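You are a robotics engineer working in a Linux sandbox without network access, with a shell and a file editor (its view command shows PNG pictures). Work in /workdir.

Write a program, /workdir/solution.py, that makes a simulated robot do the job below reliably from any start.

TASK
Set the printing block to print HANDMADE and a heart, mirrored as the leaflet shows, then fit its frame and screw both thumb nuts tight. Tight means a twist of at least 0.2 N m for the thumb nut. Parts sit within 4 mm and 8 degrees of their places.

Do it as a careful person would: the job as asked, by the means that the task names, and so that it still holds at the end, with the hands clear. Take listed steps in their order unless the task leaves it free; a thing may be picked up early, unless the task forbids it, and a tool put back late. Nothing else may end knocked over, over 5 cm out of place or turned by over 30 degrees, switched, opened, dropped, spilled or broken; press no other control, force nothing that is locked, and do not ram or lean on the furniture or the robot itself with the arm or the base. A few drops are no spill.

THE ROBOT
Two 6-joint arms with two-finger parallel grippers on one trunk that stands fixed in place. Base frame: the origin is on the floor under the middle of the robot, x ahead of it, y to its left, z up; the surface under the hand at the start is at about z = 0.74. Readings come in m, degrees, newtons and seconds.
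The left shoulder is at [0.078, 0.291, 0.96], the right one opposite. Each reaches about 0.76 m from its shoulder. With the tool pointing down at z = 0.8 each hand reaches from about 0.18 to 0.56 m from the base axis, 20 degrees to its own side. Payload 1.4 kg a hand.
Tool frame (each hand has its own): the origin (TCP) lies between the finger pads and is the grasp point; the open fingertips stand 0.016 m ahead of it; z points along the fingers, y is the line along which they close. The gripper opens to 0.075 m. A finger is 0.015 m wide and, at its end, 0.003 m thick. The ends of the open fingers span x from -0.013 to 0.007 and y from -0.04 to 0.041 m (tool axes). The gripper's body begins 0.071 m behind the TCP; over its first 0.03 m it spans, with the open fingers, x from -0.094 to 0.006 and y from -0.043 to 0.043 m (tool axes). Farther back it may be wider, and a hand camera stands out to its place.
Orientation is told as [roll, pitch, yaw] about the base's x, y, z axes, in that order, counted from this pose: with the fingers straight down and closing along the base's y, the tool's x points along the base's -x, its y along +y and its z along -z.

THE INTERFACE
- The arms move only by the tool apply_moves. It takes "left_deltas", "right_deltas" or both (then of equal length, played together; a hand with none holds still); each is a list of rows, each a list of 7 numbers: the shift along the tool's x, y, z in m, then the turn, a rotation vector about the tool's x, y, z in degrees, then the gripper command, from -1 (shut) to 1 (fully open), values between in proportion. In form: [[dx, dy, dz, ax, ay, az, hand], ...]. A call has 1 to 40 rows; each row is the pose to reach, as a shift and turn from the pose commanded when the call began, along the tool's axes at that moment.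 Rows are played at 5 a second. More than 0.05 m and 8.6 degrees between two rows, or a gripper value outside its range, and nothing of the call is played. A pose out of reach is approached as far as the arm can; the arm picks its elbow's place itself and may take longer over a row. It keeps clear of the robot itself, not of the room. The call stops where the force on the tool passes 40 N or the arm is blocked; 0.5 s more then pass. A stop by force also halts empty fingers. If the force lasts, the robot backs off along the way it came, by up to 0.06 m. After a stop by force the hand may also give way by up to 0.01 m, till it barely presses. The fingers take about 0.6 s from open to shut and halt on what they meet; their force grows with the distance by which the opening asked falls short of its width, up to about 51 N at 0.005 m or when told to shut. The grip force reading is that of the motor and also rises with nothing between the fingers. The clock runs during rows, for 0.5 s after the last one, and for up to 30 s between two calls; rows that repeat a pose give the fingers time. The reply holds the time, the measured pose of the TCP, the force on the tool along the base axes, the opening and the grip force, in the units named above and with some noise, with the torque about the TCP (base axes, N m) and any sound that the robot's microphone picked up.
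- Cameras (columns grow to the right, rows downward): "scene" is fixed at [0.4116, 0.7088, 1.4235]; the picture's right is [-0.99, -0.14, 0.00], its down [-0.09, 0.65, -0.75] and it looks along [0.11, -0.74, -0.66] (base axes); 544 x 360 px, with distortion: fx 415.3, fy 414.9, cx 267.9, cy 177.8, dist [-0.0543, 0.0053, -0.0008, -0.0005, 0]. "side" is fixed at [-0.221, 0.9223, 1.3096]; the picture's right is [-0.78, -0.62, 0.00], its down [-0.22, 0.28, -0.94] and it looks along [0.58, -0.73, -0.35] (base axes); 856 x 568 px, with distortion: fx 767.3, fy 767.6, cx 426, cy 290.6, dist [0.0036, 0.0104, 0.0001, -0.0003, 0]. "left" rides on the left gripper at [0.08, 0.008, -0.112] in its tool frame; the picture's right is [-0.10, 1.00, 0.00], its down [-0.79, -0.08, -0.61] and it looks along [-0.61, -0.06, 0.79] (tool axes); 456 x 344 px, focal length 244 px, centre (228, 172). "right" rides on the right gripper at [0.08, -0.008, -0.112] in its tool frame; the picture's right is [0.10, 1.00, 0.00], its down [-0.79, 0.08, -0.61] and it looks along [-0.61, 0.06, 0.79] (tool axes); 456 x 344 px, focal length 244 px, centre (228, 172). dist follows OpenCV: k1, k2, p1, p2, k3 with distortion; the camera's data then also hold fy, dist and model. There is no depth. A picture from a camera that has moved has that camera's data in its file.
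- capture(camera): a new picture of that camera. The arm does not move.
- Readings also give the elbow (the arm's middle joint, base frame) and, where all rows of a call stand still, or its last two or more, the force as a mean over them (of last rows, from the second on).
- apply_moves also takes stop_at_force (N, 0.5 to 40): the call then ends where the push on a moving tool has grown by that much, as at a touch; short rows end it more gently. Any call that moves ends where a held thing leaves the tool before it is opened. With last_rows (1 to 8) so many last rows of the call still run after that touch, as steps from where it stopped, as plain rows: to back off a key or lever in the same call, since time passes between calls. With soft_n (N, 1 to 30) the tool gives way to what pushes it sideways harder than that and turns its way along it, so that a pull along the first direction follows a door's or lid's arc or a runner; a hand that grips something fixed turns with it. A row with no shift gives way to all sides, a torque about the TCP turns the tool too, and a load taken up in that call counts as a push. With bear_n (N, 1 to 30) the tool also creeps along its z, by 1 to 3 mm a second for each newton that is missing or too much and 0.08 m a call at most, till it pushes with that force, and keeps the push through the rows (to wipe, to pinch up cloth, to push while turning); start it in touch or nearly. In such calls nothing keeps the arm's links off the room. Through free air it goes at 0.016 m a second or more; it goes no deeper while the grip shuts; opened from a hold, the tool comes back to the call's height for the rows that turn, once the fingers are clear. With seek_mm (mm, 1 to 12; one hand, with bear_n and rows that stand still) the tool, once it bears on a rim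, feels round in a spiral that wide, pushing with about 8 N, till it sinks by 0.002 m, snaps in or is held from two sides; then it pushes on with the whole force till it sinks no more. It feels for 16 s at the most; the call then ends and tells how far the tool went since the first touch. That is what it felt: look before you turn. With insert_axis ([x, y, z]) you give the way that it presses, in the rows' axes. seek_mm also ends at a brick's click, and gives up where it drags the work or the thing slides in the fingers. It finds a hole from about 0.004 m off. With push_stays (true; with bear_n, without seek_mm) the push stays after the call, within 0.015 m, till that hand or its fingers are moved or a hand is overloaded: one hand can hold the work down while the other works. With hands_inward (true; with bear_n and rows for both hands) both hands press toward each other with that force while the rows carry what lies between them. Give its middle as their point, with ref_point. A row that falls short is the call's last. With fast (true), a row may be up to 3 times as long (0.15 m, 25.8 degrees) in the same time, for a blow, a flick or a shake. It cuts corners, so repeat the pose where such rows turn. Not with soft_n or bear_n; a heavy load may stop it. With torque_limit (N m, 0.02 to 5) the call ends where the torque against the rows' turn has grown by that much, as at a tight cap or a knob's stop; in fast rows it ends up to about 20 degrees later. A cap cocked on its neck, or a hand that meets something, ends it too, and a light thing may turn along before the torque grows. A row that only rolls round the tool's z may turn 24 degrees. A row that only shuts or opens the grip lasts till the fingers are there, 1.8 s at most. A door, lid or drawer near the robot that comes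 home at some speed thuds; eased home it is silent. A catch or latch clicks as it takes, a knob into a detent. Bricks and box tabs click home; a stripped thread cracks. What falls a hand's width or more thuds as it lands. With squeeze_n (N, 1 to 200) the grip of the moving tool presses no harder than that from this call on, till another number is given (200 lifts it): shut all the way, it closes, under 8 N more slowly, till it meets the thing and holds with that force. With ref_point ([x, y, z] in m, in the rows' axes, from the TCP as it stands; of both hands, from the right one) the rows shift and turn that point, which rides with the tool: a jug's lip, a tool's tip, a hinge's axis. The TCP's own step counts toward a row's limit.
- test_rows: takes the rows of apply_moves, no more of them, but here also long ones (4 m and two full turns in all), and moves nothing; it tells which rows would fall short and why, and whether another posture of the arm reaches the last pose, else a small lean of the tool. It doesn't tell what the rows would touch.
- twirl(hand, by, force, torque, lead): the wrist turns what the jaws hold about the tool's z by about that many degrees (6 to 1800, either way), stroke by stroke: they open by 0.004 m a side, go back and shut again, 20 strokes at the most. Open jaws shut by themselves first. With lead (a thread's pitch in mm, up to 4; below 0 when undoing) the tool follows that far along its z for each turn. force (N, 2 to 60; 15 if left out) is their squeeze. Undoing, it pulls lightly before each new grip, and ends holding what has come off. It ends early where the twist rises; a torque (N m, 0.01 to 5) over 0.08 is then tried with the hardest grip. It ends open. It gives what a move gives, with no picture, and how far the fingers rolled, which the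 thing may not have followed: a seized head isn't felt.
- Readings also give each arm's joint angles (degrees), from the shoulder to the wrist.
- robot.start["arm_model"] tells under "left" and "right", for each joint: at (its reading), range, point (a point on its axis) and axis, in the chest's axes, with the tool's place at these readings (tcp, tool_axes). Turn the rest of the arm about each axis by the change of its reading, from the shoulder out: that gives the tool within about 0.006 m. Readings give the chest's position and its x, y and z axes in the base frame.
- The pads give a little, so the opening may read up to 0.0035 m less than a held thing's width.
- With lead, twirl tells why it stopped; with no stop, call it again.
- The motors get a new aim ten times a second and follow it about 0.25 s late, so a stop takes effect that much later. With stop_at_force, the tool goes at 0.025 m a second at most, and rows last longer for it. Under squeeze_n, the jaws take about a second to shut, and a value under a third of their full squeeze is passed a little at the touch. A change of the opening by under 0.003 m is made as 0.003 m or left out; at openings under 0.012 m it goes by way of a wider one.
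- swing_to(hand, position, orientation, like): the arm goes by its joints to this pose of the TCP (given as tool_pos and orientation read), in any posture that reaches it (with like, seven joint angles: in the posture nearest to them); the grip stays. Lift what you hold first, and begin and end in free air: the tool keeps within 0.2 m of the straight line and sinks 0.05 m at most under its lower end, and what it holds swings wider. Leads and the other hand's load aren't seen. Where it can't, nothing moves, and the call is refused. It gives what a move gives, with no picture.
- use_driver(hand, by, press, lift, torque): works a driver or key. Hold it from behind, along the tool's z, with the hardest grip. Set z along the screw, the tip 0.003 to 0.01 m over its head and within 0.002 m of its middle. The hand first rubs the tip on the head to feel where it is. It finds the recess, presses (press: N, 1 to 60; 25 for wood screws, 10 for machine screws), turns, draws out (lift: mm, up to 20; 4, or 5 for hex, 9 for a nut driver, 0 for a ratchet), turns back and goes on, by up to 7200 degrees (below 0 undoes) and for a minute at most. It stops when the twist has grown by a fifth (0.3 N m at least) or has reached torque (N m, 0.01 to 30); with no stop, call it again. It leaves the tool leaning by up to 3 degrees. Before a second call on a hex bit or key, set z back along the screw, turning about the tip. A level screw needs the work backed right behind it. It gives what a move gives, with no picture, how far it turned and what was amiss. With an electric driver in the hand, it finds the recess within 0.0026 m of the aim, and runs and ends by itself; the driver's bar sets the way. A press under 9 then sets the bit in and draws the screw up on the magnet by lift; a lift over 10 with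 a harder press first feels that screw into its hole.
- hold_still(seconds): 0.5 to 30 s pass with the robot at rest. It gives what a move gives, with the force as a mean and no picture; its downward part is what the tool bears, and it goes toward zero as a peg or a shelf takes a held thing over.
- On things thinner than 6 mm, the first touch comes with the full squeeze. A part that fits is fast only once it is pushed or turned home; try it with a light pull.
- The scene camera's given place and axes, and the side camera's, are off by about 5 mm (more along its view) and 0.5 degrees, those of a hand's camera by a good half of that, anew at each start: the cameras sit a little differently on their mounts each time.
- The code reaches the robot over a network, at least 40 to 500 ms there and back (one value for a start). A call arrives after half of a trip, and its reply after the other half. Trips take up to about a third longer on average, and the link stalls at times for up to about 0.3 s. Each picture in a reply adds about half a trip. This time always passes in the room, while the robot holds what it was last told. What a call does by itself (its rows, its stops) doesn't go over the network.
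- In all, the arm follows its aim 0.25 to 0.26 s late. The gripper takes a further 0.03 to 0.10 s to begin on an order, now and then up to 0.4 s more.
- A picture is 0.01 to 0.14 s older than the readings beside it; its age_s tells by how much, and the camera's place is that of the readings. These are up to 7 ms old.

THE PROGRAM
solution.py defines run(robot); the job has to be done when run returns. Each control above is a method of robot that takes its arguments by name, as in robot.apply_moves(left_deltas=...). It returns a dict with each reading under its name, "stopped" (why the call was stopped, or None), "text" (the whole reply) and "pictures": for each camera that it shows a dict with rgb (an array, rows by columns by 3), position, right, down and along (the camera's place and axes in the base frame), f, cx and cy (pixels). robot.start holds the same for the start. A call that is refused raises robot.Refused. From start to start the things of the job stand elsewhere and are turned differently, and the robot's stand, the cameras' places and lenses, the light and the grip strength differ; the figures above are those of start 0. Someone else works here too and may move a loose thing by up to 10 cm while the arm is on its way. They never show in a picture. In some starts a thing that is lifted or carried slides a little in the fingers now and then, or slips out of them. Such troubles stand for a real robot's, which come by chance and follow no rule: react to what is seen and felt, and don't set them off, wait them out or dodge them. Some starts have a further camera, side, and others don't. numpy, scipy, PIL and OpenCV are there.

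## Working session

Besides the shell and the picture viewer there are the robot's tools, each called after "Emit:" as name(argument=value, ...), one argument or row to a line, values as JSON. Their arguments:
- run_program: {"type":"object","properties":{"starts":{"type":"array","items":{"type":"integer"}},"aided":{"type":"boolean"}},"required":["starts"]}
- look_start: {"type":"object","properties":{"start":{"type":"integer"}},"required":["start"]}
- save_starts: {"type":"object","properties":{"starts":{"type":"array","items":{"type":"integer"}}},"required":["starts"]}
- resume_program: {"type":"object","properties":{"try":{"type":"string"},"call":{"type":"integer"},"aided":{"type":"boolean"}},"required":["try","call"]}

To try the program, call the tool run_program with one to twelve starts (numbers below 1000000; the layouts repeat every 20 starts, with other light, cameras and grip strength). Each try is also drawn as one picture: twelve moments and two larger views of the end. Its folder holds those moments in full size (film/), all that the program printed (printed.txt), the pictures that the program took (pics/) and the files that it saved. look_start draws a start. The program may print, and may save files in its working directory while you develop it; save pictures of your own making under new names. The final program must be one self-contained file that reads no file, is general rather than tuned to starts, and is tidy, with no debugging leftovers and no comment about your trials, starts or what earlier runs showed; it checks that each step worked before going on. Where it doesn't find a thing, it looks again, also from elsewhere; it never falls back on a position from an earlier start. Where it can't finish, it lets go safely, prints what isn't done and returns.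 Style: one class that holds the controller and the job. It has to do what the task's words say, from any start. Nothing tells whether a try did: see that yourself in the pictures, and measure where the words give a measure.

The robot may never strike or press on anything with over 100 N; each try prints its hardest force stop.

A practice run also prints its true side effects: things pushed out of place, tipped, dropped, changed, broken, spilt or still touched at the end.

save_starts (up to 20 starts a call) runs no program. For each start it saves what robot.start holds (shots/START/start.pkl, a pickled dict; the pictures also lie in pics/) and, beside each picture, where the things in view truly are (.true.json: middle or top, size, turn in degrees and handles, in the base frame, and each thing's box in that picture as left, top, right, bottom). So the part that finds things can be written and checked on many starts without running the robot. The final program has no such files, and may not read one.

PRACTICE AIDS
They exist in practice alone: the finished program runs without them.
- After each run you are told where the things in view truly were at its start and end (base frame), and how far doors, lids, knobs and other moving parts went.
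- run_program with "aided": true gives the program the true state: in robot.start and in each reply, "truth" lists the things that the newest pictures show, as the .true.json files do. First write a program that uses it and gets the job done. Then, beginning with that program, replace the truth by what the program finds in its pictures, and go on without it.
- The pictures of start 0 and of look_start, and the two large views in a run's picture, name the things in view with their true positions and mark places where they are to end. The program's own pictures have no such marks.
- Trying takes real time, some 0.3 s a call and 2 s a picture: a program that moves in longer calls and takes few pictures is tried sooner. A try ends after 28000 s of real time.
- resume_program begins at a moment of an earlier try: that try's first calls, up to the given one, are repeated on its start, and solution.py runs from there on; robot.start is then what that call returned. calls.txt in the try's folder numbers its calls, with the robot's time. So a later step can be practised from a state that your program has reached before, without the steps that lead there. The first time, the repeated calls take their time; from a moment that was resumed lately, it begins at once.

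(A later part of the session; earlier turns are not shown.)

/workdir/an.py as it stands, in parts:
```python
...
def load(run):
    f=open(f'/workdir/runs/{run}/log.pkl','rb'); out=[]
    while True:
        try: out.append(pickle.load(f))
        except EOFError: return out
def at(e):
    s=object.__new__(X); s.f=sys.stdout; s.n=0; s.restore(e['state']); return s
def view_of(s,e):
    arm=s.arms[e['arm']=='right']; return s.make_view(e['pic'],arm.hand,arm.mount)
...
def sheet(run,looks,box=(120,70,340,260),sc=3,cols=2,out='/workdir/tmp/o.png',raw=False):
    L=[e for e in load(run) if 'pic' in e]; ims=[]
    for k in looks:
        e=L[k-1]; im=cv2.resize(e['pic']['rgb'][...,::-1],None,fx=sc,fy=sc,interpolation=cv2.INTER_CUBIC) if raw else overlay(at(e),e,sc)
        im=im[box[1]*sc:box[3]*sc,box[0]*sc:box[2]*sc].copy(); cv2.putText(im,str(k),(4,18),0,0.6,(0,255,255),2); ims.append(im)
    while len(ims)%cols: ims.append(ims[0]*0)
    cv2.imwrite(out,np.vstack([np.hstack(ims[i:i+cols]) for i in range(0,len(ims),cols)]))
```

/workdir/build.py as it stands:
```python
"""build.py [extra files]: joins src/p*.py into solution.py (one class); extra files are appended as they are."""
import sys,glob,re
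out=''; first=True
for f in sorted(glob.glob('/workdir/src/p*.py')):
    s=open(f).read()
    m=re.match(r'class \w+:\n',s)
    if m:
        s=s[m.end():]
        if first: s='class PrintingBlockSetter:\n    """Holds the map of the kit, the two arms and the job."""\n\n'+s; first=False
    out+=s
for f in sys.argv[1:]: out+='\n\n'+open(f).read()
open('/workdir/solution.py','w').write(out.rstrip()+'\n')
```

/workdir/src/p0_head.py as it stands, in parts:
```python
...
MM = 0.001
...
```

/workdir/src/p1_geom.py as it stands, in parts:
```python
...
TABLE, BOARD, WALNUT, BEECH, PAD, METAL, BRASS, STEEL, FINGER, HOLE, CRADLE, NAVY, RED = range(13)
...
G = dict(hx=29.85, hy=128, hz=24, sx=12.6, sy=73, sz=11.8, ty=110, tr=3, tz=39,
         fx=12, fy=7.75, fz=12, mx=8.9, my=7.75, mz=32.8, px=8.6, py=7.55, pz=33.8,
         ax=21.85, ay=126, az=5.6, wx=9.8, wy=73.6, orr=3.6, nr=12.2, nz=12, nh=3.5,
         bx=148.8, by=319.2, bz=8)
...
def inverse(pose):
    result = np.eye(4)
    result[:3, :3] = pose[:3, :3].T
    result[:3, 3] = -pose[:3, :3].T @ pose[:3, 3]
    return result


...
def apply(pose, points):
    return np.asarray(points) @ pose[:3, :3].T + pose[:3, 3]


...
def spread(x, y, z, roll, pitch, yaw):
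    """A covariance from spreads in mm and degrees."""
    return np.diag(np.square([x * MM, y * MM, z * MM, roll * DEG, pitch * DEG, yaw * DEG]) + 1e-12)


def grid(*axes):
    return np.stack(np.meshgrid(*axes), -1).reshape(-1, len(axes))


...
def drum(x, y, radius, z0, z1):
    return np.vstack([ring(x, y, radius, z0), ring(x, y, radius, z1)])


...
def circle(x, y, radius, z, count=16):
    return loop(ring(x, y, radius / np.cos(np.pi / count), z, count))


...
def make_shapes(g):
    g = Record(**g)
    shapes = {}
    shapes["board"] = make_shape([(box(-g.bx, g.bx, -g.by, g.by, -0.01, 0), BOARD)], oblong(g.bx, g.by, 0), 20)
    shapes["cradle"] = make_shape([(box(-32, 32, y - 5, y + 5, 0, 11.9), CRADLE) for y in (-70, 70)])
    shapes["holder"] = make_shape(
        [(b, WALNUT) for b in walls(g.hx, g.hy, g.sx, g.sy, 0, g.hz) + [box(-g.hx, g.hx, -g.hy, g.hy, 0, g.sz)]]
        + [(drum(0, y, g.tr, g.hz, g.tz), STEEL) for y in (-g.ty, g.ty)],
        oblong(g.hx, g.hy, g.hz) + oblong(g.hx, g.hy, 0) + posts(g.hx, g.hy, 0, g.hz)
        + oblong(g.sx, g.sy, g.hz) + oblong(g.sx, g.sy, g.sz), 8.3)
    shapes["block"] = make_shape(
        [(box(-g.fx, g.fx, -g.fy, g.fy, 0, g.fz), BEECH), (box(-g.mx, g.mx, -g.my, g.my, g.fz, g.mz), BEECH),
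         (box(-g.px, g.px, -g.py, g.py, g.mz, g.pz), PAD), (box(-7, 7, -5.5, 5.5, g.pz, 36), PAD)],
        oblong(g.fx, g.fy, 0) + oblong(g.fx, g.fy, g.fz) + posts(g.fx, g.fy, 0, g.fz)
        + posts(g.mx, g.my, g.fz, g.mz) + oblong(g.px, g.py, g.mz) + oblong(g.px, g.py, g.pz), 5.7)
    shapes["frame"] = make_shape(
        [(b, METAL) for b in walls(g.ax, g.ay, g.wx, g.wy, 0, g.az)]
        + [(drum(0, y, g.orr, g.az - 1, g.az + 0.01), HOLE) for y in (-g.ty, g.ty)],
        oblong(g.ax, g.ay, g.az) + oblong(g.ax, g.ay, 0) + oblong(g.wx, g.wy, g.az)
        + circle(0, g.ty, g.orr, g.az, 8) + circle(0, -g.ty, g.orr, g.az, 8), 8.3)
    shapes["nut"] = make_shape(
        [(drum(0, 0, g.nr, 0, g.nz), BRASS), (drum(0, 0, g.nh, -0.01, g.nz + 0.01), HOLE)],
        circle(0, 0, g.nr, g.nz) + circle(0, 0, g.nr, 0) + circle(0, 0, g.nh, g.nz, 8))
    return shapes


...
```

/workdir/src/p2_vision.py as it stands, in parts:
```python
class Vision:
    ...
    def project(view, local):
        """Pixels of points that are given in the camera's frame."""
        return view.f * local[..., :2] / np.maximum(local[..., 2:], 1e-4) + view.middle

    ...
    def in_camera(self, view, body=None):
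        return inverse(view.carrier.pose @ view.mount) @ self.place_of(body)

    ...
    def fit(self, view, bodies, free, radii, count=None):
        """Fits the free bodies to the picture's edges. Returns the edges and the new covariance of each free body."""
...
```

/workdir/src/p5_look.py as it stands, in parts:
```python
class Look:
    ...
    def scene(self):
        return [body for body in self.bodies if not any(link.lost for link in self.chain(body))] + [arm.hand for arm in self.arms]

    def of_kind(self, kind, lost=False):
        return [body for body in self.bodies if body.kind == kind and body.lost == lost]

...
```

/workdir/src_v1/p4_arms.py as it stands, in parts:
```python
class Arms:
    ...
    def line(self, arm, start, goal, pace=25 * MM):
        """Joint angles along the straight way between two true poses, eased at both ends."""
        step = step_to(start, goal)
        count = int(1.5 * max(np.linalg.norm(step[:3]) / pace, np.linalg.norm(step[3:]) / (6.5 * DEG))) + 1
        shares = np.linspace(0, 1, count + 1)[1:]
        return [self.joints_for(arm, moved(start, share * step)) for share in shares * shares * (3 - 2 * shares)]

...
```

```bash
cd /workdir; grep -v "  move" runs/013_start1/trace.txt | grep -v "look.*s  $" | cut -c1-200 | grep -v "STEP" | cut -c1-190
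```

```text
10 look 4 r True 284 0.85 inn [ -2.2 -12.9  -0.7   1.6   2.    0.2] 1.1s  [('nut', None, 29, 0.55, False)]
14 PLAN block H right psi 96 slant 25 None 0.1s
16 look 7 r True 299 0.79 inn [ 0.6 -1.8 -0.7  0.1 -0.2 -0.2] 0.5s  [('nut', None, 15, 0.13, False)]
24 look 8 r True 293 0.77 inn [ 0.8 -0.2 -1.2 -0.1  0.2  0.1] 0.7s ('held', 28, 0.64, array([-0.8, -0.7,  1.4,  0.6, -2.9, -1.1])) [('nut', None, 30, 0.07, True), ('nut', None, 30, 0.57, Fal
27 look 9 r True 254 0.89 inn [-0.2 -0.1 -0.4 -0.   0.   0.2] 0.6s ('held', 27, 0.78, array([-0.2,  0.1,  0.3,  0.1, -0.1, -0.5])) [('nut', None, 0, 0.0, True), ('nut', None, 31, 0.52, False
32 look 10 r True 263 0.88 inn [-0.5 -0.1 -0.5 -0.2  0.1 -0. ] 0.4s  [('nut', None, 0, 0.0, True), ('nut', None, 29, 0.59, False)]
32 PLAN block A left psi -88 slant 25 None 0.1s
35 look 11 l True 303 0.91 inn [ 0.5 -0.8 -0.1  0.2 -0.4  0.1] 0.3s  [('block', 'H', 6, 0.5, False), ('nut', None, 0, 0.0, True)]
43 look 12 l True 202 0.89 inn [ 1.8 -0.6 -0.6  0.4 -0.2 -0.1] 1.2s ('held', 24, 0.58, array([-0.1,  0.2, -1.2, -0. , -3.8, -0. ])) [('block', 'A', 24, 0.58, False), ('nut', None, 0, 0.0, Tr
43 TROUBLE the fingers would catch the next block
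46 look 13 l True 176 0.75 inn [ 1.1  0.7  0.2  0.1 -0.1  0.2] 0.9s ('held', 24, 0.33, array([ 2.6, -0. , -1.6,  0. ,  2.9,  0.2])) [('block', 'H', 20, 0.45, False), ('block', 'A', 24, 0.33,
50 PLAN block A left psi -90 slant 25 None 0.1s
57 look 16 l True 228 0.89 inn [ 0.3  0.4 -0.4  0.1  0.1  0. ] 0.3s ('held', 16, 0.81, array([ 0.8,  0.1, -2.7, -0.4, -0.7,  0.1])) 
60 look 17 l True 204 0.86 inn [ 0.4 -0.   0.4 -0.   0.  -0. ] 0.3s ('held', 21, 0.71, array([-1.7, -0. , -0.7, -0.5, -4.5, -0.1])) [('block', 'H', 5, 0.4, False)]
63 look 18 l True 183 0.86 inn [ 0.7 -0.1  0.2  0.1 -0.   0. ] 0.4s ('held', 22, 0.68, array([-0.1,  0.2,  0.4, -0.4,  0.7,  0.1])) [('block', 'H', 4, 0.0, False), ('nut', None, 29, 0.55, Fa
63 TROUBLE the fingers would catch the next block
66 look 19 l True 203 0.77 inn [ 0.4  0.8 -0.8  0.1 -0.1  0.2] 0.6s ('held', 26, 0.5, array([ 0.7,  0. , -0.8, -0.1,  0.2, -0.1])) [('block', 'H', 22, 0.55, False), ('block', 'A', 26, 0.5, F
70 look 20 l True 240 0.84 inn [-1.1 -1.   0.2 -0.   0.  -0.1] 0.1s  [('block', 'H', 22, 0.59, False)]
70 PLAN block A left psi -90 slant 25 None 0.1s
78 look 22 l True 234 0.82 inn [ 0.4  0.6 -0.   0.   0.1  0.1] 0.4s ('held', 22, 0.59, array([-1.4,  0. , -1.4,  0.2, -4.2, -0.1])) [('block', 'H', 9, 0.33, False), ('block', 'A', 22, 0.59, 
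78 TROUBLE the fingers would catch the next block
81 look 23 l True 213 0.79 inn [-0.6 -0.4  0.2 -0.  -0.1 -0. ] 0.7s ('held', 23, 0.48, array([ 0.3, -0.1, -0.2,  0.5,  0.2, -0. ])) [('block', 'A', 23, 0.48, False)]
85 look 24 l True 252 0.83 inn [-0.4 -0.3 -0.1  0.   0.  -0.2] 0.1s  [('block', 'H', 21, 0.57, False)]
85 PLAN block A left psi -90 slant 25 None 0.1s
92 look 26 l True 239 0.84 inn [ 0.4  0.3 -0.   0.1  0.   0.1] 0.4s ('held', 23, 0.7, array([-2.3, -0. , -1.5,  0.4, -4.7, -0. ])) [('block', 'H', 13, 0.54, False)]
94 look 27 l True 207 0.85 inn [ 0.6  0.2  0.  -0.1  0.  -0. ] 0.3s ('held', 22, 0.64, array([-0.5, -0. ,  1.4, -0. ,  1. ,  0.2])) 
99 PLAN block N left psi -93 slant 25 None 0.1s
101 look 29 l True 240 0.8 inn [ 1.  -0.7  0.5  0.1 -0.1 -0. ] 0.5s  [('nut', None, 21, 0.52, False)]
109 look 30 l True 237 0.85 inn [-0.2  0.1 -0.3  0.1  0.1  0. ] 0.3s ('held', 22, 0.59, array([-2.8,  0. , -0.8,  0.1, -4. , -0.1])) [('block', 'N', 22, 0.59, False)]
111 look 31 l True 220 0.84 inn [ 0.8  0.1 -0.1 -0.   0.  -0.1] 0.5s ('held', 22, 0.64, array([ 0. , -0. , -0.1,  0.1, -0.1,  0.2])) [('nut', None, 14, 0.36, False)]
116 PLAN block D left psi -88 slant 25 None 0.1s
118 look 33 l True 271 0.85 inn [-1.6 -0.4 -0.   0.1 -0.   0. ] 0.3s  [('nut', None, 25, 0.56, False)]
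125 look 34 l True 242 0.84 inn [-0.7 -1.  -0.1  0.   0.1 -0.1] 0.4s ('held', 21, 0.67, array([-1.5,  0.2, -0.2, -0.1, -3.5, -0. ])) [('nut', None, 28, 0.54, False)]
130 look 35 l True 240 0.82 inn [ 0.5  0.6 -0.3 -0.   0.   0. ] 0.5s ('held', 21, 0.52, array([ 0.8, -0.1, -1.8,  0.1, -0.8,  0.3])) [('block', 'D', 21, 0.52, False), ('nut', None, 28, 0.57,
135 PLAN block M right psi 87 slant 25 None 0.1s
138 look 37 r True 348 0.87 inn [ 0.5 -0.2 -0.2  0.   0.  -0. ] 0.3s  [('nut', None, 22, 0.55, False)]
144 look 38 r True 275 0.82 inn [ 0.1 -0.3 -0.1 -0.1  0.   0. ] 1.1s ('held', 29, 0.59, array([ 0.3, -0.5, -0.9,  0.2, -2.9, -0.8])) [('block', 'A', 4, 0.5, False), ('nut', None, 16, 0.0, Tr
147 look 39 r True 236 0.84 inn [-0.1  0.2 -0.1  0.1 -0.   0. ] 1.0s ('held', 25, 0.6, array([ 1.7,  0.2,  1. , -0.1,  4.7, -0.1])) [('nut', None, 0, 0.0, True), ('nut', None, 31, 0.52, Fals
152 look 40 r True 229 0.89 inn [-0.6  0.2 -0.3 -0.2  0.  -0.1] 0.6s  [('nut', None, 0, 0.0, True), ('nut', None, 31, 0.55, False)]
152 PLAN block A right psi 93 slant 25 None 0.1s
154 look 41 r True 294 0.82 inn [ 0.3 -0.2  0.1  0.2 -0.1 -0.1] 0.3s  [('block', 'H', 7, 0.57, False), ('nut', None, 0, 0.0, True)]
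161 look 42 r True 265 0.86 inn [ 0.3 -0.1 -0.2 -0.  -0.   0. ] 0.5s ('held', 31, 0.58, array([-0.6, -0.3, -1.8, -0.1, -3.2, -0.4])) [('nut', None, 0, 0.0, True), ('block', 'A', 31, 0.58, Fa
164 look 43 r True 240 0.89 inn [ 0.1  0.4  0.  -0.   0.1 -0. ] 0.7s ('held', 22, 0.64, array([1.4, 0.2, 2. , 0. , 5.4, 0. ])) [('nut', None, 0, 0.0, True), ('nut', None, 31, 0.58, False)]
169 look 44 r True 228 0.89 inn [-0.9  0.1 -0.2 -0.1  0.1 -0.1] 0.3s  [('nut', None, 0, 0.0, True)]
169 PLAN block D right psi 87 slant 25 [-55. -99.   0.   0.  -0.  90.] 0.2s
171 look 45 r True 139 0.86 inn [ 0.4  0.4 -0.3  0.2 -0.1  0.1] 0.4s  [('nut', None, 0, 0.0, True)]
176 look 46 r True 283 0.7 inn [ 0.1 -0.9 -0.4 -0.   0.1  0. ] 1.7s ('held', 21, 0.62, array([-1. ,  0.2, -0.6,  0.3, -4.5,  0.4])) [('block', 'A', 8, 0.38, False), ('block', 'D', 7, 0.14, F
180 look 47 r True 370 0.75 inn [-0.4  0.3  0.4 -0.1  0.   0.1] 0.6s  [('block', 'A', 8, 0.38, False), ('block', 'D', 10, 0.2, False), ('nut', None, 31, 0.48, False), ('block', 'N', 9, 0.33,
180 PLAN block D left psi 2 slant 25 None 0.1s
183 look 48 l True 360 0.72 inn [ 2.   0.7  0.7  0.1  0.2 -0. ] 1.1s  [('block', 'A', 12, 0.58, False), ('block', 'D', 11, 0.27, False), ('nut', None, 27, 0.44, False), ('block', 'N', 13, 0.
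188 look 49 l True 274 0.82 inn [ 1.   0.3 -0.   0.   0.1  0.1] 0.5s ('held', 23, 0.65, array([-0.8,  0.2,  0.5, -0.2, -2.9, -0.1])) [('nut', None, 28, 0.57, False), ('block', 'A', 10, 0.5, 
190 look 50 l True 256 0.82 inn [ 0.3 -0.5  0.1 -0.1 -0.  -0.1] 0.4s ('held', 20, 0.65, array([-0.1, -0. ,  0.2, -0.1,  0. ,  0.1])) [('nut', None, 28, 0.43, False)]
195 look 51 l True 317 0.86 inn [-0.2 -0.3 -0.1  0.1 -0.   0.1] 0.3s  [('nut', None, 28, 0.5, False)]
195 PLAN block E right psi 95 slant 25 [ -83. -119.    0.    0.   -0.   90.] 0.2s
198 look 52 r True 276 0.82 inn [ 0.8 -0.6 -0.3  0.1  0.   0.1] 0.5s  [('block', 'H', 9, 0.44, False), ('nut', None, 13, 0.54, False)]
205 look 53 r True 280 0.7 inn [ 0.5 -0.2  0.3  0.1 -0.   0.2] 1.2s ('held', 25, 0.6, array([-2.3, -0. , -0.8, -0.5, -4.2,  0.3])) [('block', 'A', 7, 0.57, False), ('block', 'D', 6, 0.17, Fa
209 look 54 r True 352 0.74 inn [-0.2 -0.3 -0.2 -0.1  0.1  0.1] 0.4s  [('block', 'A', 6, 0.5, False), ('block', 'D', 8, 0.0, False), ('nut', None, 30, 0.53, False), ('block', 'N', 8, 0.38, F
209 PLAN block E left psi 1 slant 25 None 0.1s
212 look 55 l True 343 0.69 inn [1.4 0.2 0.2 0.1 0.2 0.1] 0.9s  [('block', 'H', 7, 0.29, False), ('block', 'A', 11, 0.36, False), ('block', 'D', 9, 0.11, False), ('nut', None, 30, 0.4, False
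219 look 56 l True 277 0.82 inn [-0.2 -0.2 -0.5  0.1  0.3  0. ] 0.5s ('held', 16, 0.81, array([-2.1, -0. ,  0.1, -0.1, -3.5, -0.3])) [('nut', None, 26, 0.42, False), ('nut', None, 31, 0.48, 
221 look 57 l True 256 0.82 inn [ 0.6  0.   0.4 -0.1 -0.1 -0. ] 0.6s ('held', 17, 0.53, array([ 0.1,  0.1,  0.4, -0.2,  0.6,  0. ])) [('nut', None, 26, 0.38, False), ('block', 'E', 17, 0.53,
226 look 58 l True 325 0.85 inn [-0.5 -0.3 -0.1  0.1  0.   0.1] 0.3s  [('nut', None, 27, 0.44, False), ('block', 'E', 25, 0.56, False)]
226 PLAN block heart left psi 91 slant 25 None 0.1s
236 look 60 l True 278 0.86 inn [-0.2 -0.   0.   0.1  0.   0.1] 0.5s ('held', 22, 0.68, array([ 0.2,  0. , -1.9, -0.7, -3.7,  0.3])) [('nut', None, 26, 0.38, False)]
236 TROUBLE the fingers would catch the next block
239 look 61 l True 195 0.75 inn [-1.  -1.1  0.2 -0.  -0.1 -0.2] 0.7s ('held', 24, 0.42, array([-0.3,  0. ,  0.1, -0.1, -0.4, -0.2])) [('nut', None, 4, 0.25, False), ('block', 'heart', 24, 0.
243 look 62 l True 252 0.8 inn [ 0.2  0.8 -0.2 -0.1  0.1  0.1] 0.3s  [('nut', None, 17, 0.35, False)]
243 PLAN block heart left psi -90 slant 25 None 0.1s
245 look 63 l True 261 0.77 inn [ 0.2 -0.4  0.3 -0.  -0.1  0.1] 0.6s  [('nut', None, 18, 0.5, False), ('block', 'A', 11, 0.55, False), ('block', 'D', 6, 0.33, False)]
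251 look 64 l True 280 0.86 inn [ 0.7  0.6 -0.3  0.1  0.1  0.1] 0.5s ('held', 17, 0.82, array([ 0.8, -0.3, -0.5, -0.1,  1.3, -0.2])) [('nut', None, 26, 0.42, False)]
253 look 65 l True 258 0.87 inn [ 0.1 -0.4  0.1 -0.1  0.  -0. ] 0.5s ('held', 16, 1.0, array([-2.5,  0.1, -0.6, -0.2, -5.6, -0.3])) [('nut', None, 22, 0.59, False), ('nut', None, 31, 0.55, F
258 look 66 l True 332 0.86 inn [-0.2 -0.3  0.7 -0.  -0.1  0. ] 0.3s  [('nut', None, 27, 0.44, False), ('block', 'E', 11, 0.36, False)]
260 look 67 l True 335 0.76 inn [-0.6  0.9  0.3  0.1  0.1  0. ] 1.0s  [('nut', None, 30, 0.23, False), ('block', 'A', 14, 0.36, False), ('nut', None, 29, 0.34, False), ('block', 'M', 11, 0.4
260 ROW [('H', -66.0, None), ('A', -49.4, None), ('N', -34.1, None), ('D', -17.2, None), ('M', -1.0, None), ('A', 14.9, None), ('D', 32.0, None), ('E', 47.2, None), ('heart', 64.0, None)]
260 PLAN frame None left psi -95 slant 42 None 0.2s
262 look 68 l True 174 0.86 inn [ 0.3 -0.7 -0.1  0.2  0.1  0.1] 0.4s  [('block', 'H', 9, 0.56, False), ('block', 'A', 10, 0.4, False), ('block', 'D', 8, 0.25, False), ('block', 'N', 6, 0.5, 
270 look 69 l True 176 0.7 inn [ 0.3 -0.7 -0.4  0.   0.1  0.2] 0.6s ('held', 68, 0.82, array([ 1.5, -0.1, -0.2,  0.7,  0. , -0.4])) [('block', 'H', 4, 0.25, False), ('nut', None, 28, 0.43, F
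275 look 70 l True 171 0.76 inn [ 0.2 -0.4 -0.8  0.2  0.2 -0. ] 0.6s ('held', 71, 0.83, array([ 0.8, -0. , -0.6,  0.5, -0.1, -0.4])) [('nut', None, 27, 0.44, False), ('nut', None, 23, 0.57, 
278 look 71 l True 163 0.72 inn [-0.2 -0.1  0.  -0.  -0.1  0.1] 1.2s ('held', 66, 0.94, array([-0.7,  0. ,  0.6, -0.3,  1. ,  0.5])) [('nut', None, 26, 0.42, False), ('block', 'A', 5, 0.0, F
278 END [('b', None, 45.3, 0.8, 0.0, 0.0, -0.0, -0.0), ('h', None, 0.0, 0.0, 0.0, 0.0, 0.0, 0.0), ('f', None, 1.4, -4.1, 47.5, 0.5, -1.6, -0.1), ('c', None, 135.6, 1.1, -0.0, 0.0, -0.0, 0.2)
```

View /workdir/runs/013_start1/film.png

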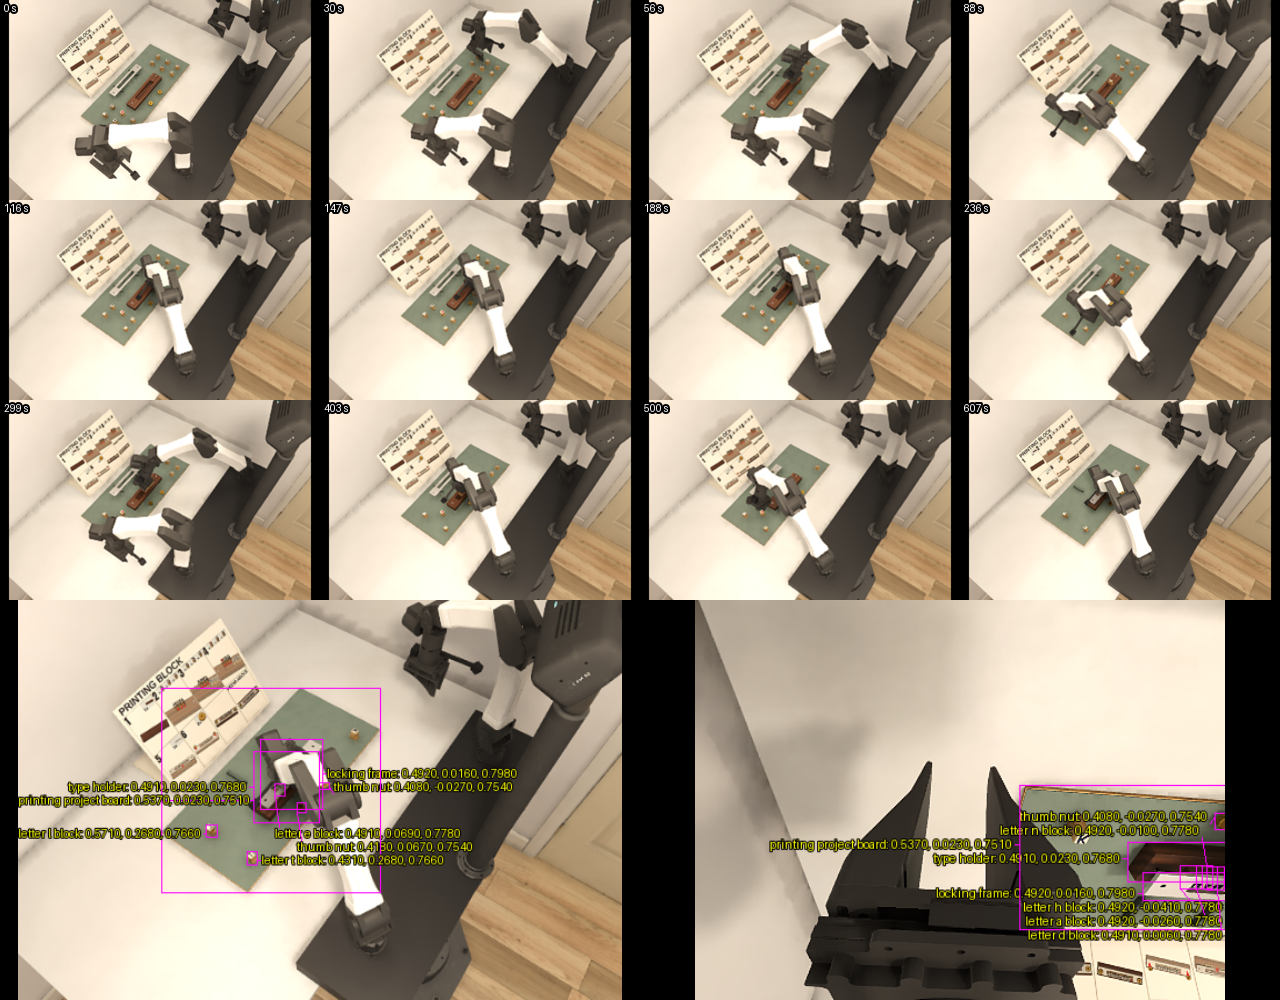

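```bash
cd /workdir && awk '$1>=260' runs/013_start1/trace.txt | grep move | cut -c1-120; cat > /tmp/a1.py <<'E'
exec(open('/workdir/an.py').read())
sheet('013_start1',[67,69,70,71],box=(90,0,370,260),sc=3,cols=2)
E
python3 /tmp/a1.py
```

```text
261   move l 29 t576 miss [ 0.1 -1.8 -0.6 -0.3 -0.3  0.1] open 57.8 F [-8.  2. -0.]  
263   move l 6 t578 miss [-1.3 -0.5  0.5  0.1  0.3  0.1] open 57.8 F [ 1. -1.  2.]  
264   move l 2 t580 miss [ 1.4 -0.4 -0.2 -0.1 -0.3 -0.1] open 57.8 F [-12.   4.   1.]  
265   move l 2 t581 miss [ 1.6 -0.3  0.  -0.1 -0.4 -0.3] open 57.8 F [-12.   3.   1.]  
266   move l 2 t582 miss [-0.6 -0.6 -2.3 -0.3  0.  -0.4] open 57.8 F [10. -1.  1.]  
267   move l 2 t583 miss [-0.3 -1.3 -1.  -0.4  0.  -0.4] open 43.2 F [ 8. -2.  4.]  
268   move l 6 t585 miss [-3.4 -0.7 -1.4  0.   0.8 -0.5] open 43.2 F [ 1.  0. -4.]  
269   move l 12 t589 miss [-1.6  1.7 -2.3  1.   0.7  0.8] open 43.2 F [1. 0. 2.]  
271   move l 8 t592 miss [-0.7  1.4 -3.   0.4  0.8  0.6] open 43.2 F [2. 0. 1.]  
272   move l 2 t593 miss [-0.3  1.  -2.7  0.5  0.6  0.4] open 43.2 F [ 1. -0. -0.]  
273   move l 2 t594 miss [ 0.1  0.8 -2.2  0.3  0.1  0.3] open 43.2 F [ 2. -0. -0.]  
274   move l 2 t596 miss [ 0.4  0.8 -1.5  0.3  0.   0.3] open 43.2 F [-2.  2. -1.]  
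276   move l 40 t605 miss [ 1.6 -3.   6.9 -0.5 -0.9 -0.4] open 43.2 F [-5.  2. -0.]  
277   move l 3 t607 miss [ 1.3 -3.4  5.9 -0.5 -1.  -0.2] open 43.2 F [-3.  0. -0.]  
```

View /workdir/tmp/o.png

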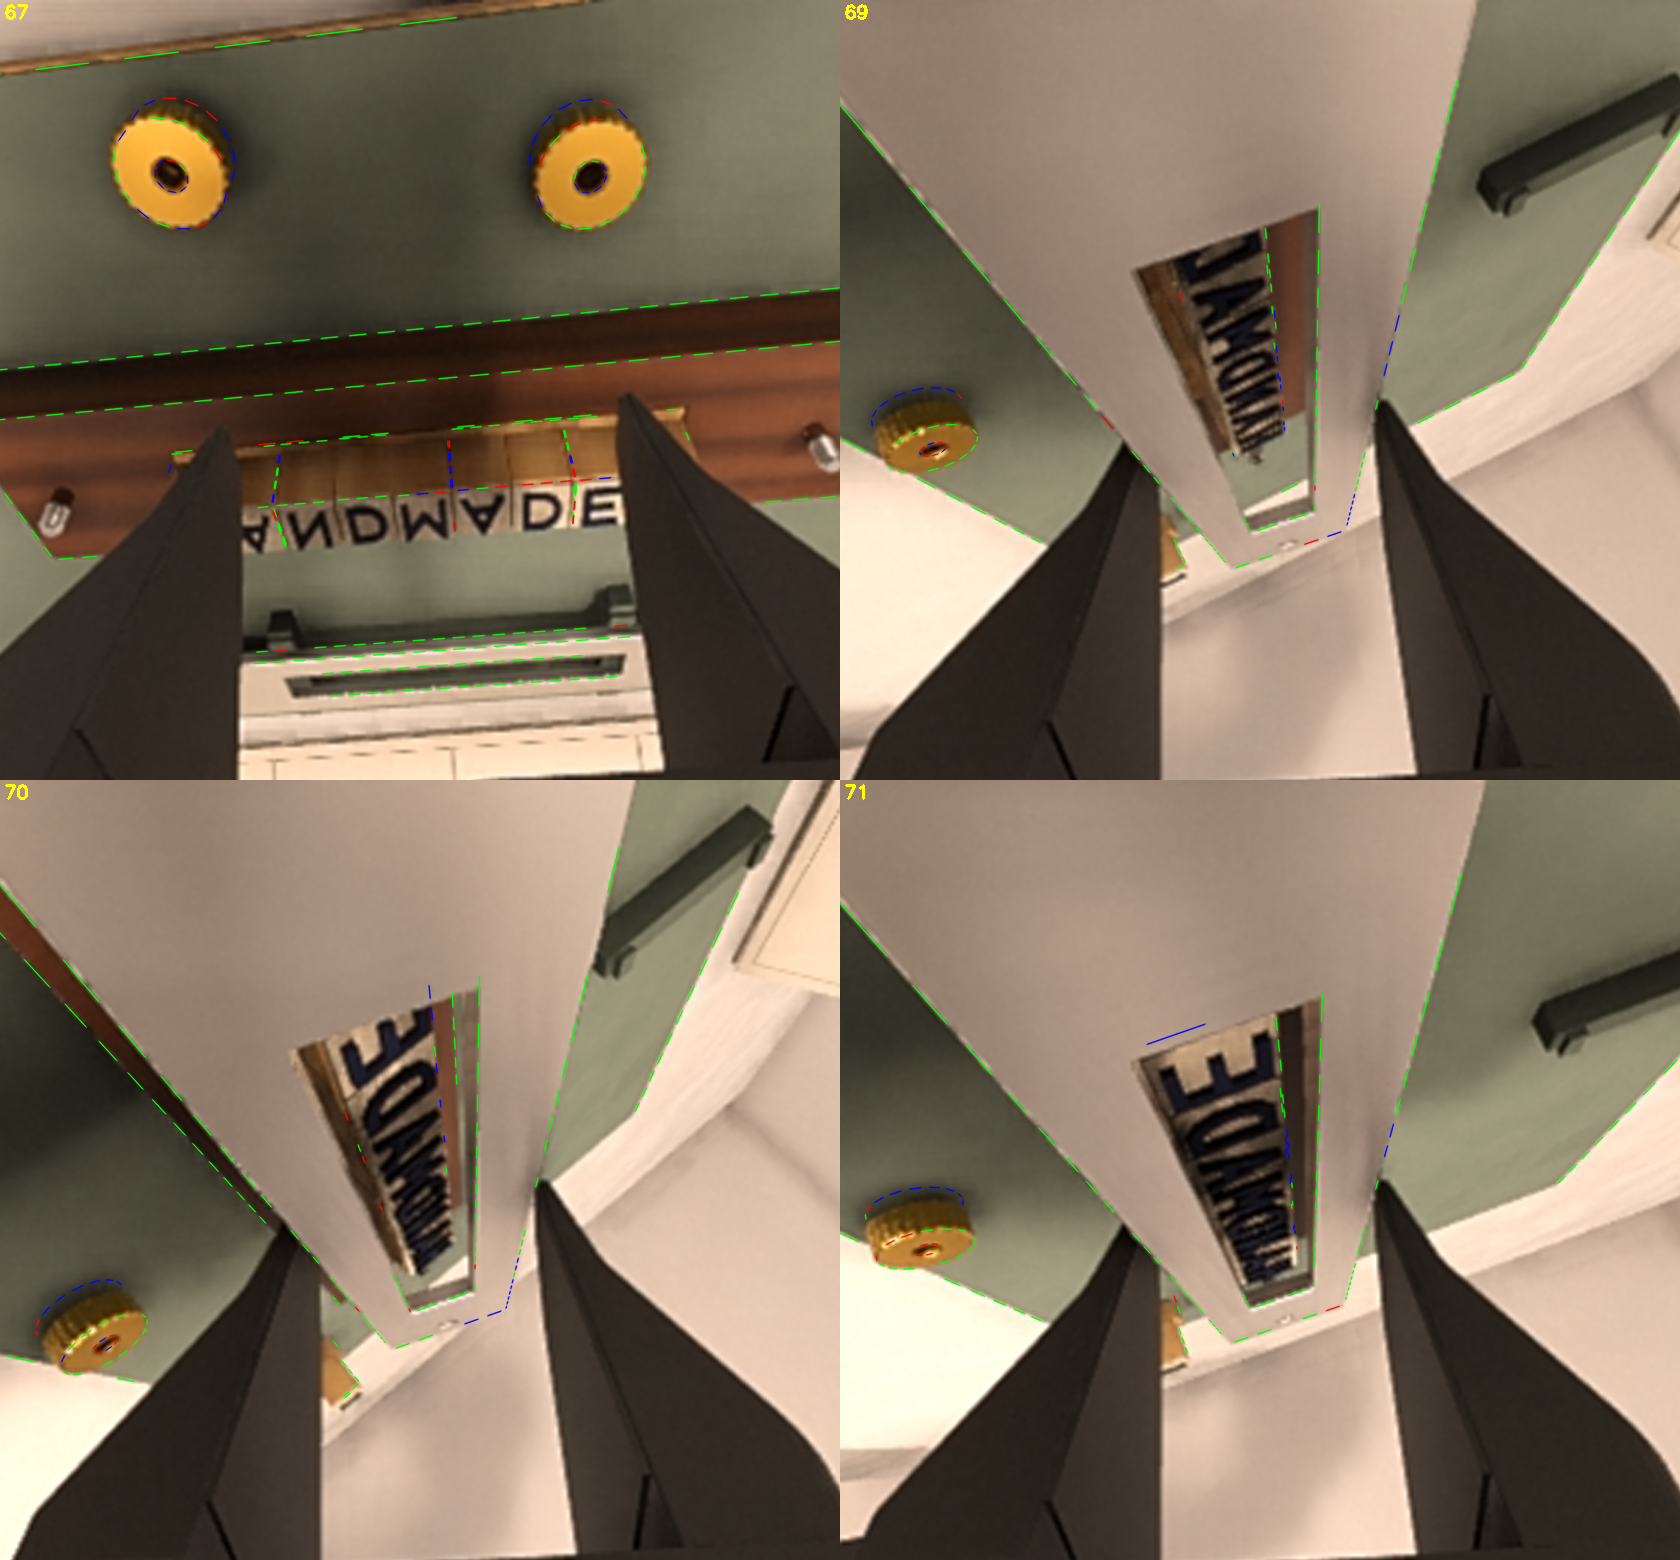

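```bash
cd /workdir && cat > /tmp/a5.py <<'E'
exec(open('/workdir/an.py').read())
ims=[]
for run in ('013_start1','013_start3'):
  L=[e for e in load(run) if 'pic' in e]; c=[]
  for k,e in enumerate(L,1):
    s=at(e); v=view_of(s,e)
    for b in s.of_kind('nut'):
        P=s.in_camera(v,b); eye=inverse(P)[:3,3]; px=s.project(v,apply(P,[0,0,.006]))
        if b.shown>20 and np.all(px>30) and np.all(px<v.size-30): c.append((np.linalg.norm(eye),np.degrees(np.arcsin(eye[2]/np.linalg.norm(eye))),k,px))
  for d,el,k,px in sorted(c,key=lambda t:t[1])[:3]+sorted(c,key=lambda t:t[0])[:3]:
    x,y=px.astype(int); im=L[k-1]['pic']['rgb'][y-28:y+28,x-28:x+28,::-1]; im=(255*(cv2.resize(im,None,fx=7,fy=7,interpolation=cv2.INTER_CUBIC)/255)**.7).astype(np.uint8)
    cv2.putText(im,'%d d%.0f el%.0f'%(k,d*1e3,el),(4,18),0,.6,(0,255,255),2); ims.append(im[::-1,::-1][::-1,::-1])
cv2.imwrite('/workdir/tmp/o.png',np.vstack([np.hstack(ims[i:i+4]) for i in range(0,12,4)]))
E
OMP_NUM_THREADS=1 python3 /tmp/a5.py; head -5 runs/013_start1/calls.txt; tail -4 runs/013_start1/calls.txt | cut -c1-200
```

```text
1 2.7 s apply_moves
2 8.5 s apply_moves
3 8.7 s capture
4 12.5 s apply_moves
5 12.7 s capture
275 595.8 s capture
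276 605.3 s apply_moves
277 606.6 s apply_moves
278 606.8 s capture
```

View /workdir/tmp/o.png

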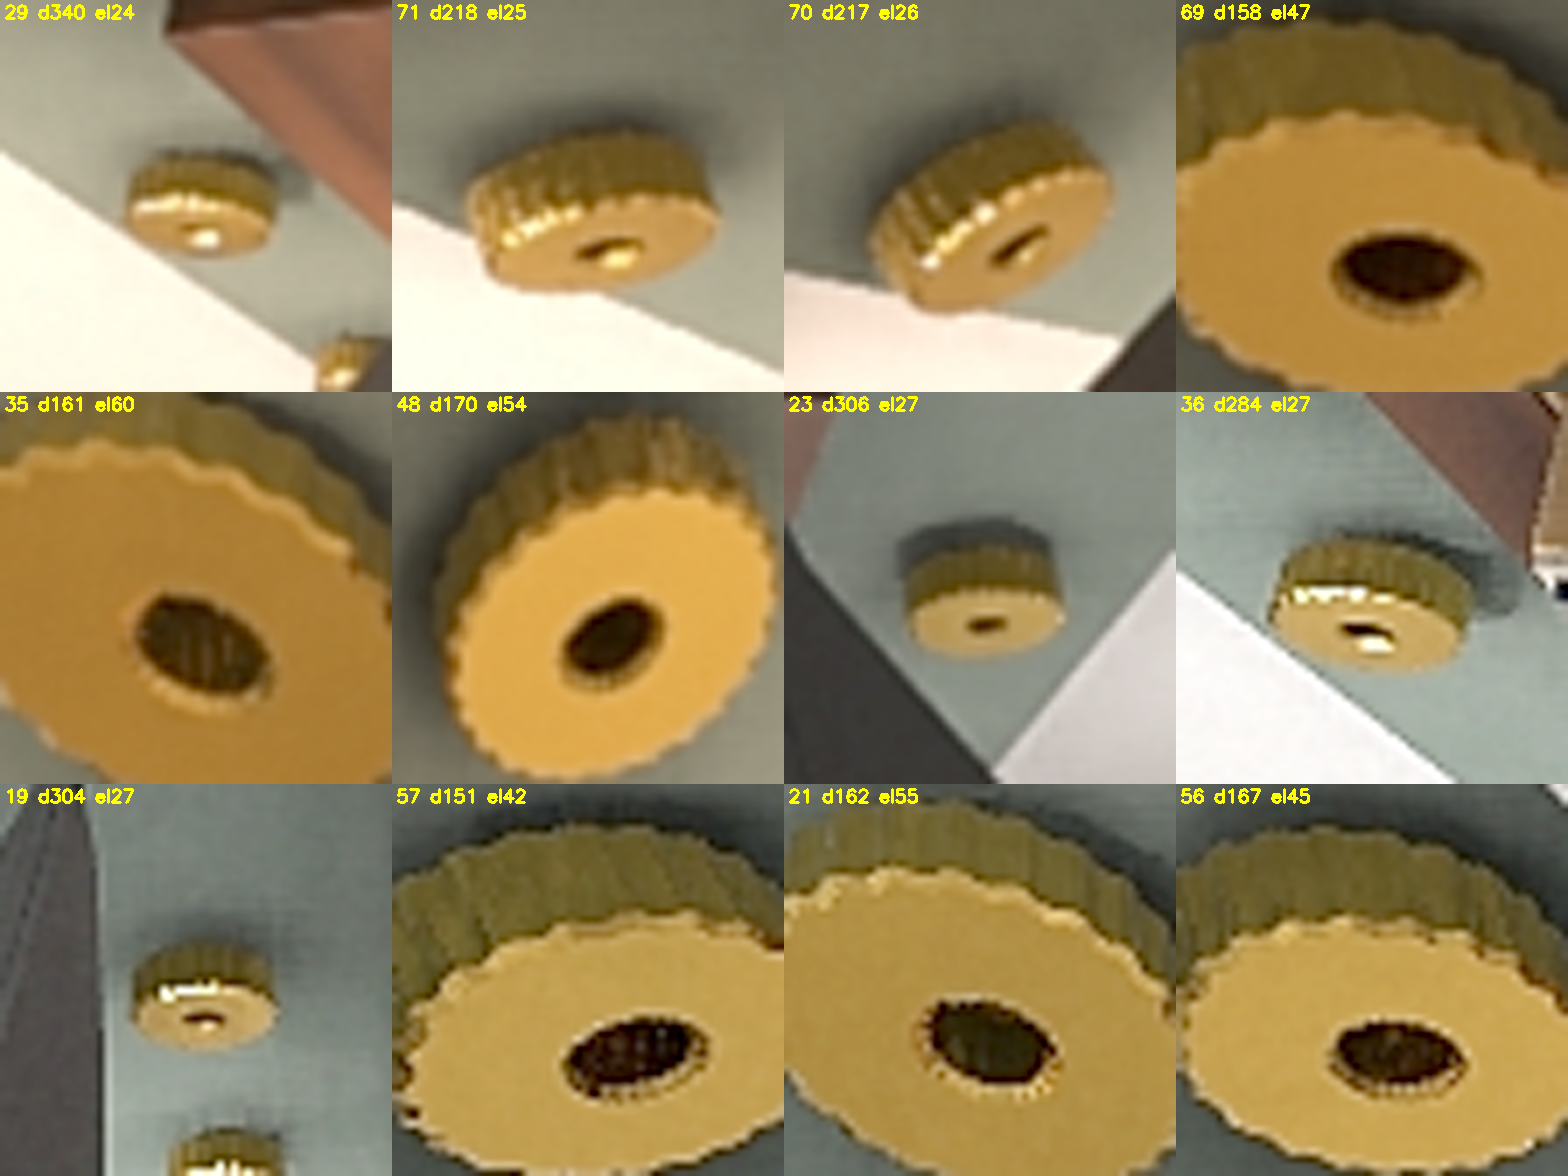

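```bash
cd /workdir && python3 - <<'E'
p='src/p1_geom.py'; s=open(p).read()
s=s.replace('''[(drum(0, 0, g.nr, 0, g.nz), BRASS), (drum(0, 0, g.nh, -0.01, g.nz + 0.01), HOLE)],
        circle(0, 0, g.nr, g.nz) + circle(0, 0, g.nr, 0) +''','''[(drum(0, 0, g.nr, g.n0, g.nz), BRASS), (drum(0, 0, 7, 0, g.n0), BRASS), (drum(0, 0, g.nh, -0.01, g.nz + 0.01), HOLE)],
        circle(0, 0, g.nr, g.nz) + circle(0, 0, g.nr, g.n0) +''').replace("nr=12.2, nz=12,","nr=12.2, nz=12, n0=3,")
open(p,'w').write(s)
E
python3 build.py xd.py
cat > /tmp/a6.py <<'E'
exec(open('/workdir/an.py').read())
data=[]
for run in ('013_start1','013_start3'):
  L=[e for e in load(run) if 'pic' in e]
  for e in L[3:68:3]:
    s=at(e); data.append((s,view_of(s,e)))
def score(kind,g,held=None):
    sh=make_shapes(g)[kind]; good=n=0; sq=0
    for s,v in data:
        for b in s.of_kind(kind):
            if b.shown>15 and b.parent is not s.holder and (held is None or held==(b.parent is not None)):
                eye=inverse(s.in_camera(v,b))[:3,3]
                if np.linalg.norm(eye)>0.24: continue
                old=dict(vars(b)); b.shape=sh; b.covariance=spread(1,1,.3,0,0,2*(kind=='block')) if b.parent is None else spread(1,.5,1,1,.1,1)
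                others=[o for o in s.scene() if o is not b and o.kind in('hand','board','holder')]
                E,_=s.fit(v,[b]+others,[b],(3,2),1)
                if len(E.good): good+=np.sum(E.found*np.exp(-(E.misfit/.6)**2)); n+=len(E.good)
                vars(b).update(old)
    return round(good/n,3),n
for k,vals in dict(n0=(0.1,2,3,4,5),nr=(11.8,12,12.2,12.4),nh=(2.8,3.1,3.4,3.7),nz=(11,11.5,12,12.5)).items():
    r=[(score('nut',{**G,k:x}),x) for x in vals]; print(k,r,flush=True); G[k]=max(r)[1]
for k,vals in dict(mz=(31,31.5,32,32.5,33),pz=(33,33.5,34,34.5),px=(8.2,8.6,8.9),py=(7.2,7.5,7.7),mx=(8.7,8.9,9.1),fz=(11.5,12,12.5)).items():
    r=[(score('block',{**G,k:x},False),x) for x in vals]; print(k,r,flush=True); G[k]=max(r)[1]
E
OMP_NUM_THREADS=1 python3 /tmp/a6.py
```

```text
n0 [((0.489, 862), 0.1), ((0.518, 861), 2), ((0.555, 859), 3), ((0.653, 855), 4), ((0.557, 841), 5)]
nr [((0.52, 858), 11.8), ((0.608, 855), 12), ((0.653, 855), 12.2), ((0.621, 851), 12.4)]
nh [((0.555, 855), 2.8), ((0.611, 855), 3.1), ((0.653, 855), 3.4), ((0.622, 855), 3.7)]
nz [((0.527, 846), 11), ((0.616, 851), 11.5), ((0.653, 855), 12), ((0.601, 854), 12.5)]
mz [((0.63, 684), 31), ((0.61, 706), 31.5), ((0.613, 772), 32), ((0.619, 785), 32.5), ((0.625, 788), 33)]
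pz [((0.645, 664), 33), ((0.646, 666), 33.5), ((0.608, 699), 34), ((0.567, 715), 34.5)]
px [((0.622, 545), 8.2), ((0.646, 666), 8.6), ((0.595, 681), 8.9)]
py [((0.642, 647), 7.2), ((0.645, 663), 7.5), ((0.634, 674), 7.7)]
mx [((0.625, 668), 8.7), ((0.645, 663), 8.9), ((0.634, 561), 9.1)]
fz [((0.651, 665), 11.5), ((0.645, 663), 12), ((0.639, 661), 12.5)]
```

```bash
cd /workdir && sed -i 's/n0=3,/n0=4,/; s/nh=3.5/nh=3.4/' src/p1_geom.py && python3 build.py xd.py && cat > /tmp/a7.py <<'E'
exec(open('/workdir/an.py').read())
ims=[]
for run in ('013_start1','013_start3'):
  L=[e for e in load(run) if 'pic' in e]
  for k,e in enumerate(L,1):
    s=at(e); v=view_of(s,e)
    for b in s.of_kind('block'):
        P=s.in_camera(v,b); eye=inverse(P)[:3,3]
        if b.parent is None and b.shown>20 and b.agreement>.7 and np.linalg.norm(eye)<.185 and abs(eye[0])<.04 and len(ims)<14:
            x,z=grid(np.arange(-15,15.01,.125),np.arange(46,-4,-.125)).T
            px=s.project(v,apply(P,np.c_[x,np.full(len(x),7.75*np.sign(eye[1])),z]*MM)).reshape(400,-1,2).astype(np.float32)
            im=(255*(cv2.remap(v.rgb,px,None,cv2.INTER_CUBIC).clip(0,255)/255)**.8).astype(np.uint8)[...,::-1].copy()
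            for zz in (0,12,30,32,34,36): cv2.line(im,(0,int((46-zz)*8)),(25,int((46-zz)*8)),(0,255,255),1); cv2.line(im,(112,int((46-zz)*8)),(128,int((46-zz)*8)),(0,0,255),1)
            ims.append(im)
print(len(ims))
while len(ims)%7: ims.append(ims[0]*0)
cv2.imwrite('/workdir/tmp/o.png',np.vstack([np.hstack(ims[i:i+7]) for i in range(0,len(ims),7)]))
E
OMP_NUM_THREADS=1 python3 /tmp/a7.py
```

```text
13
```

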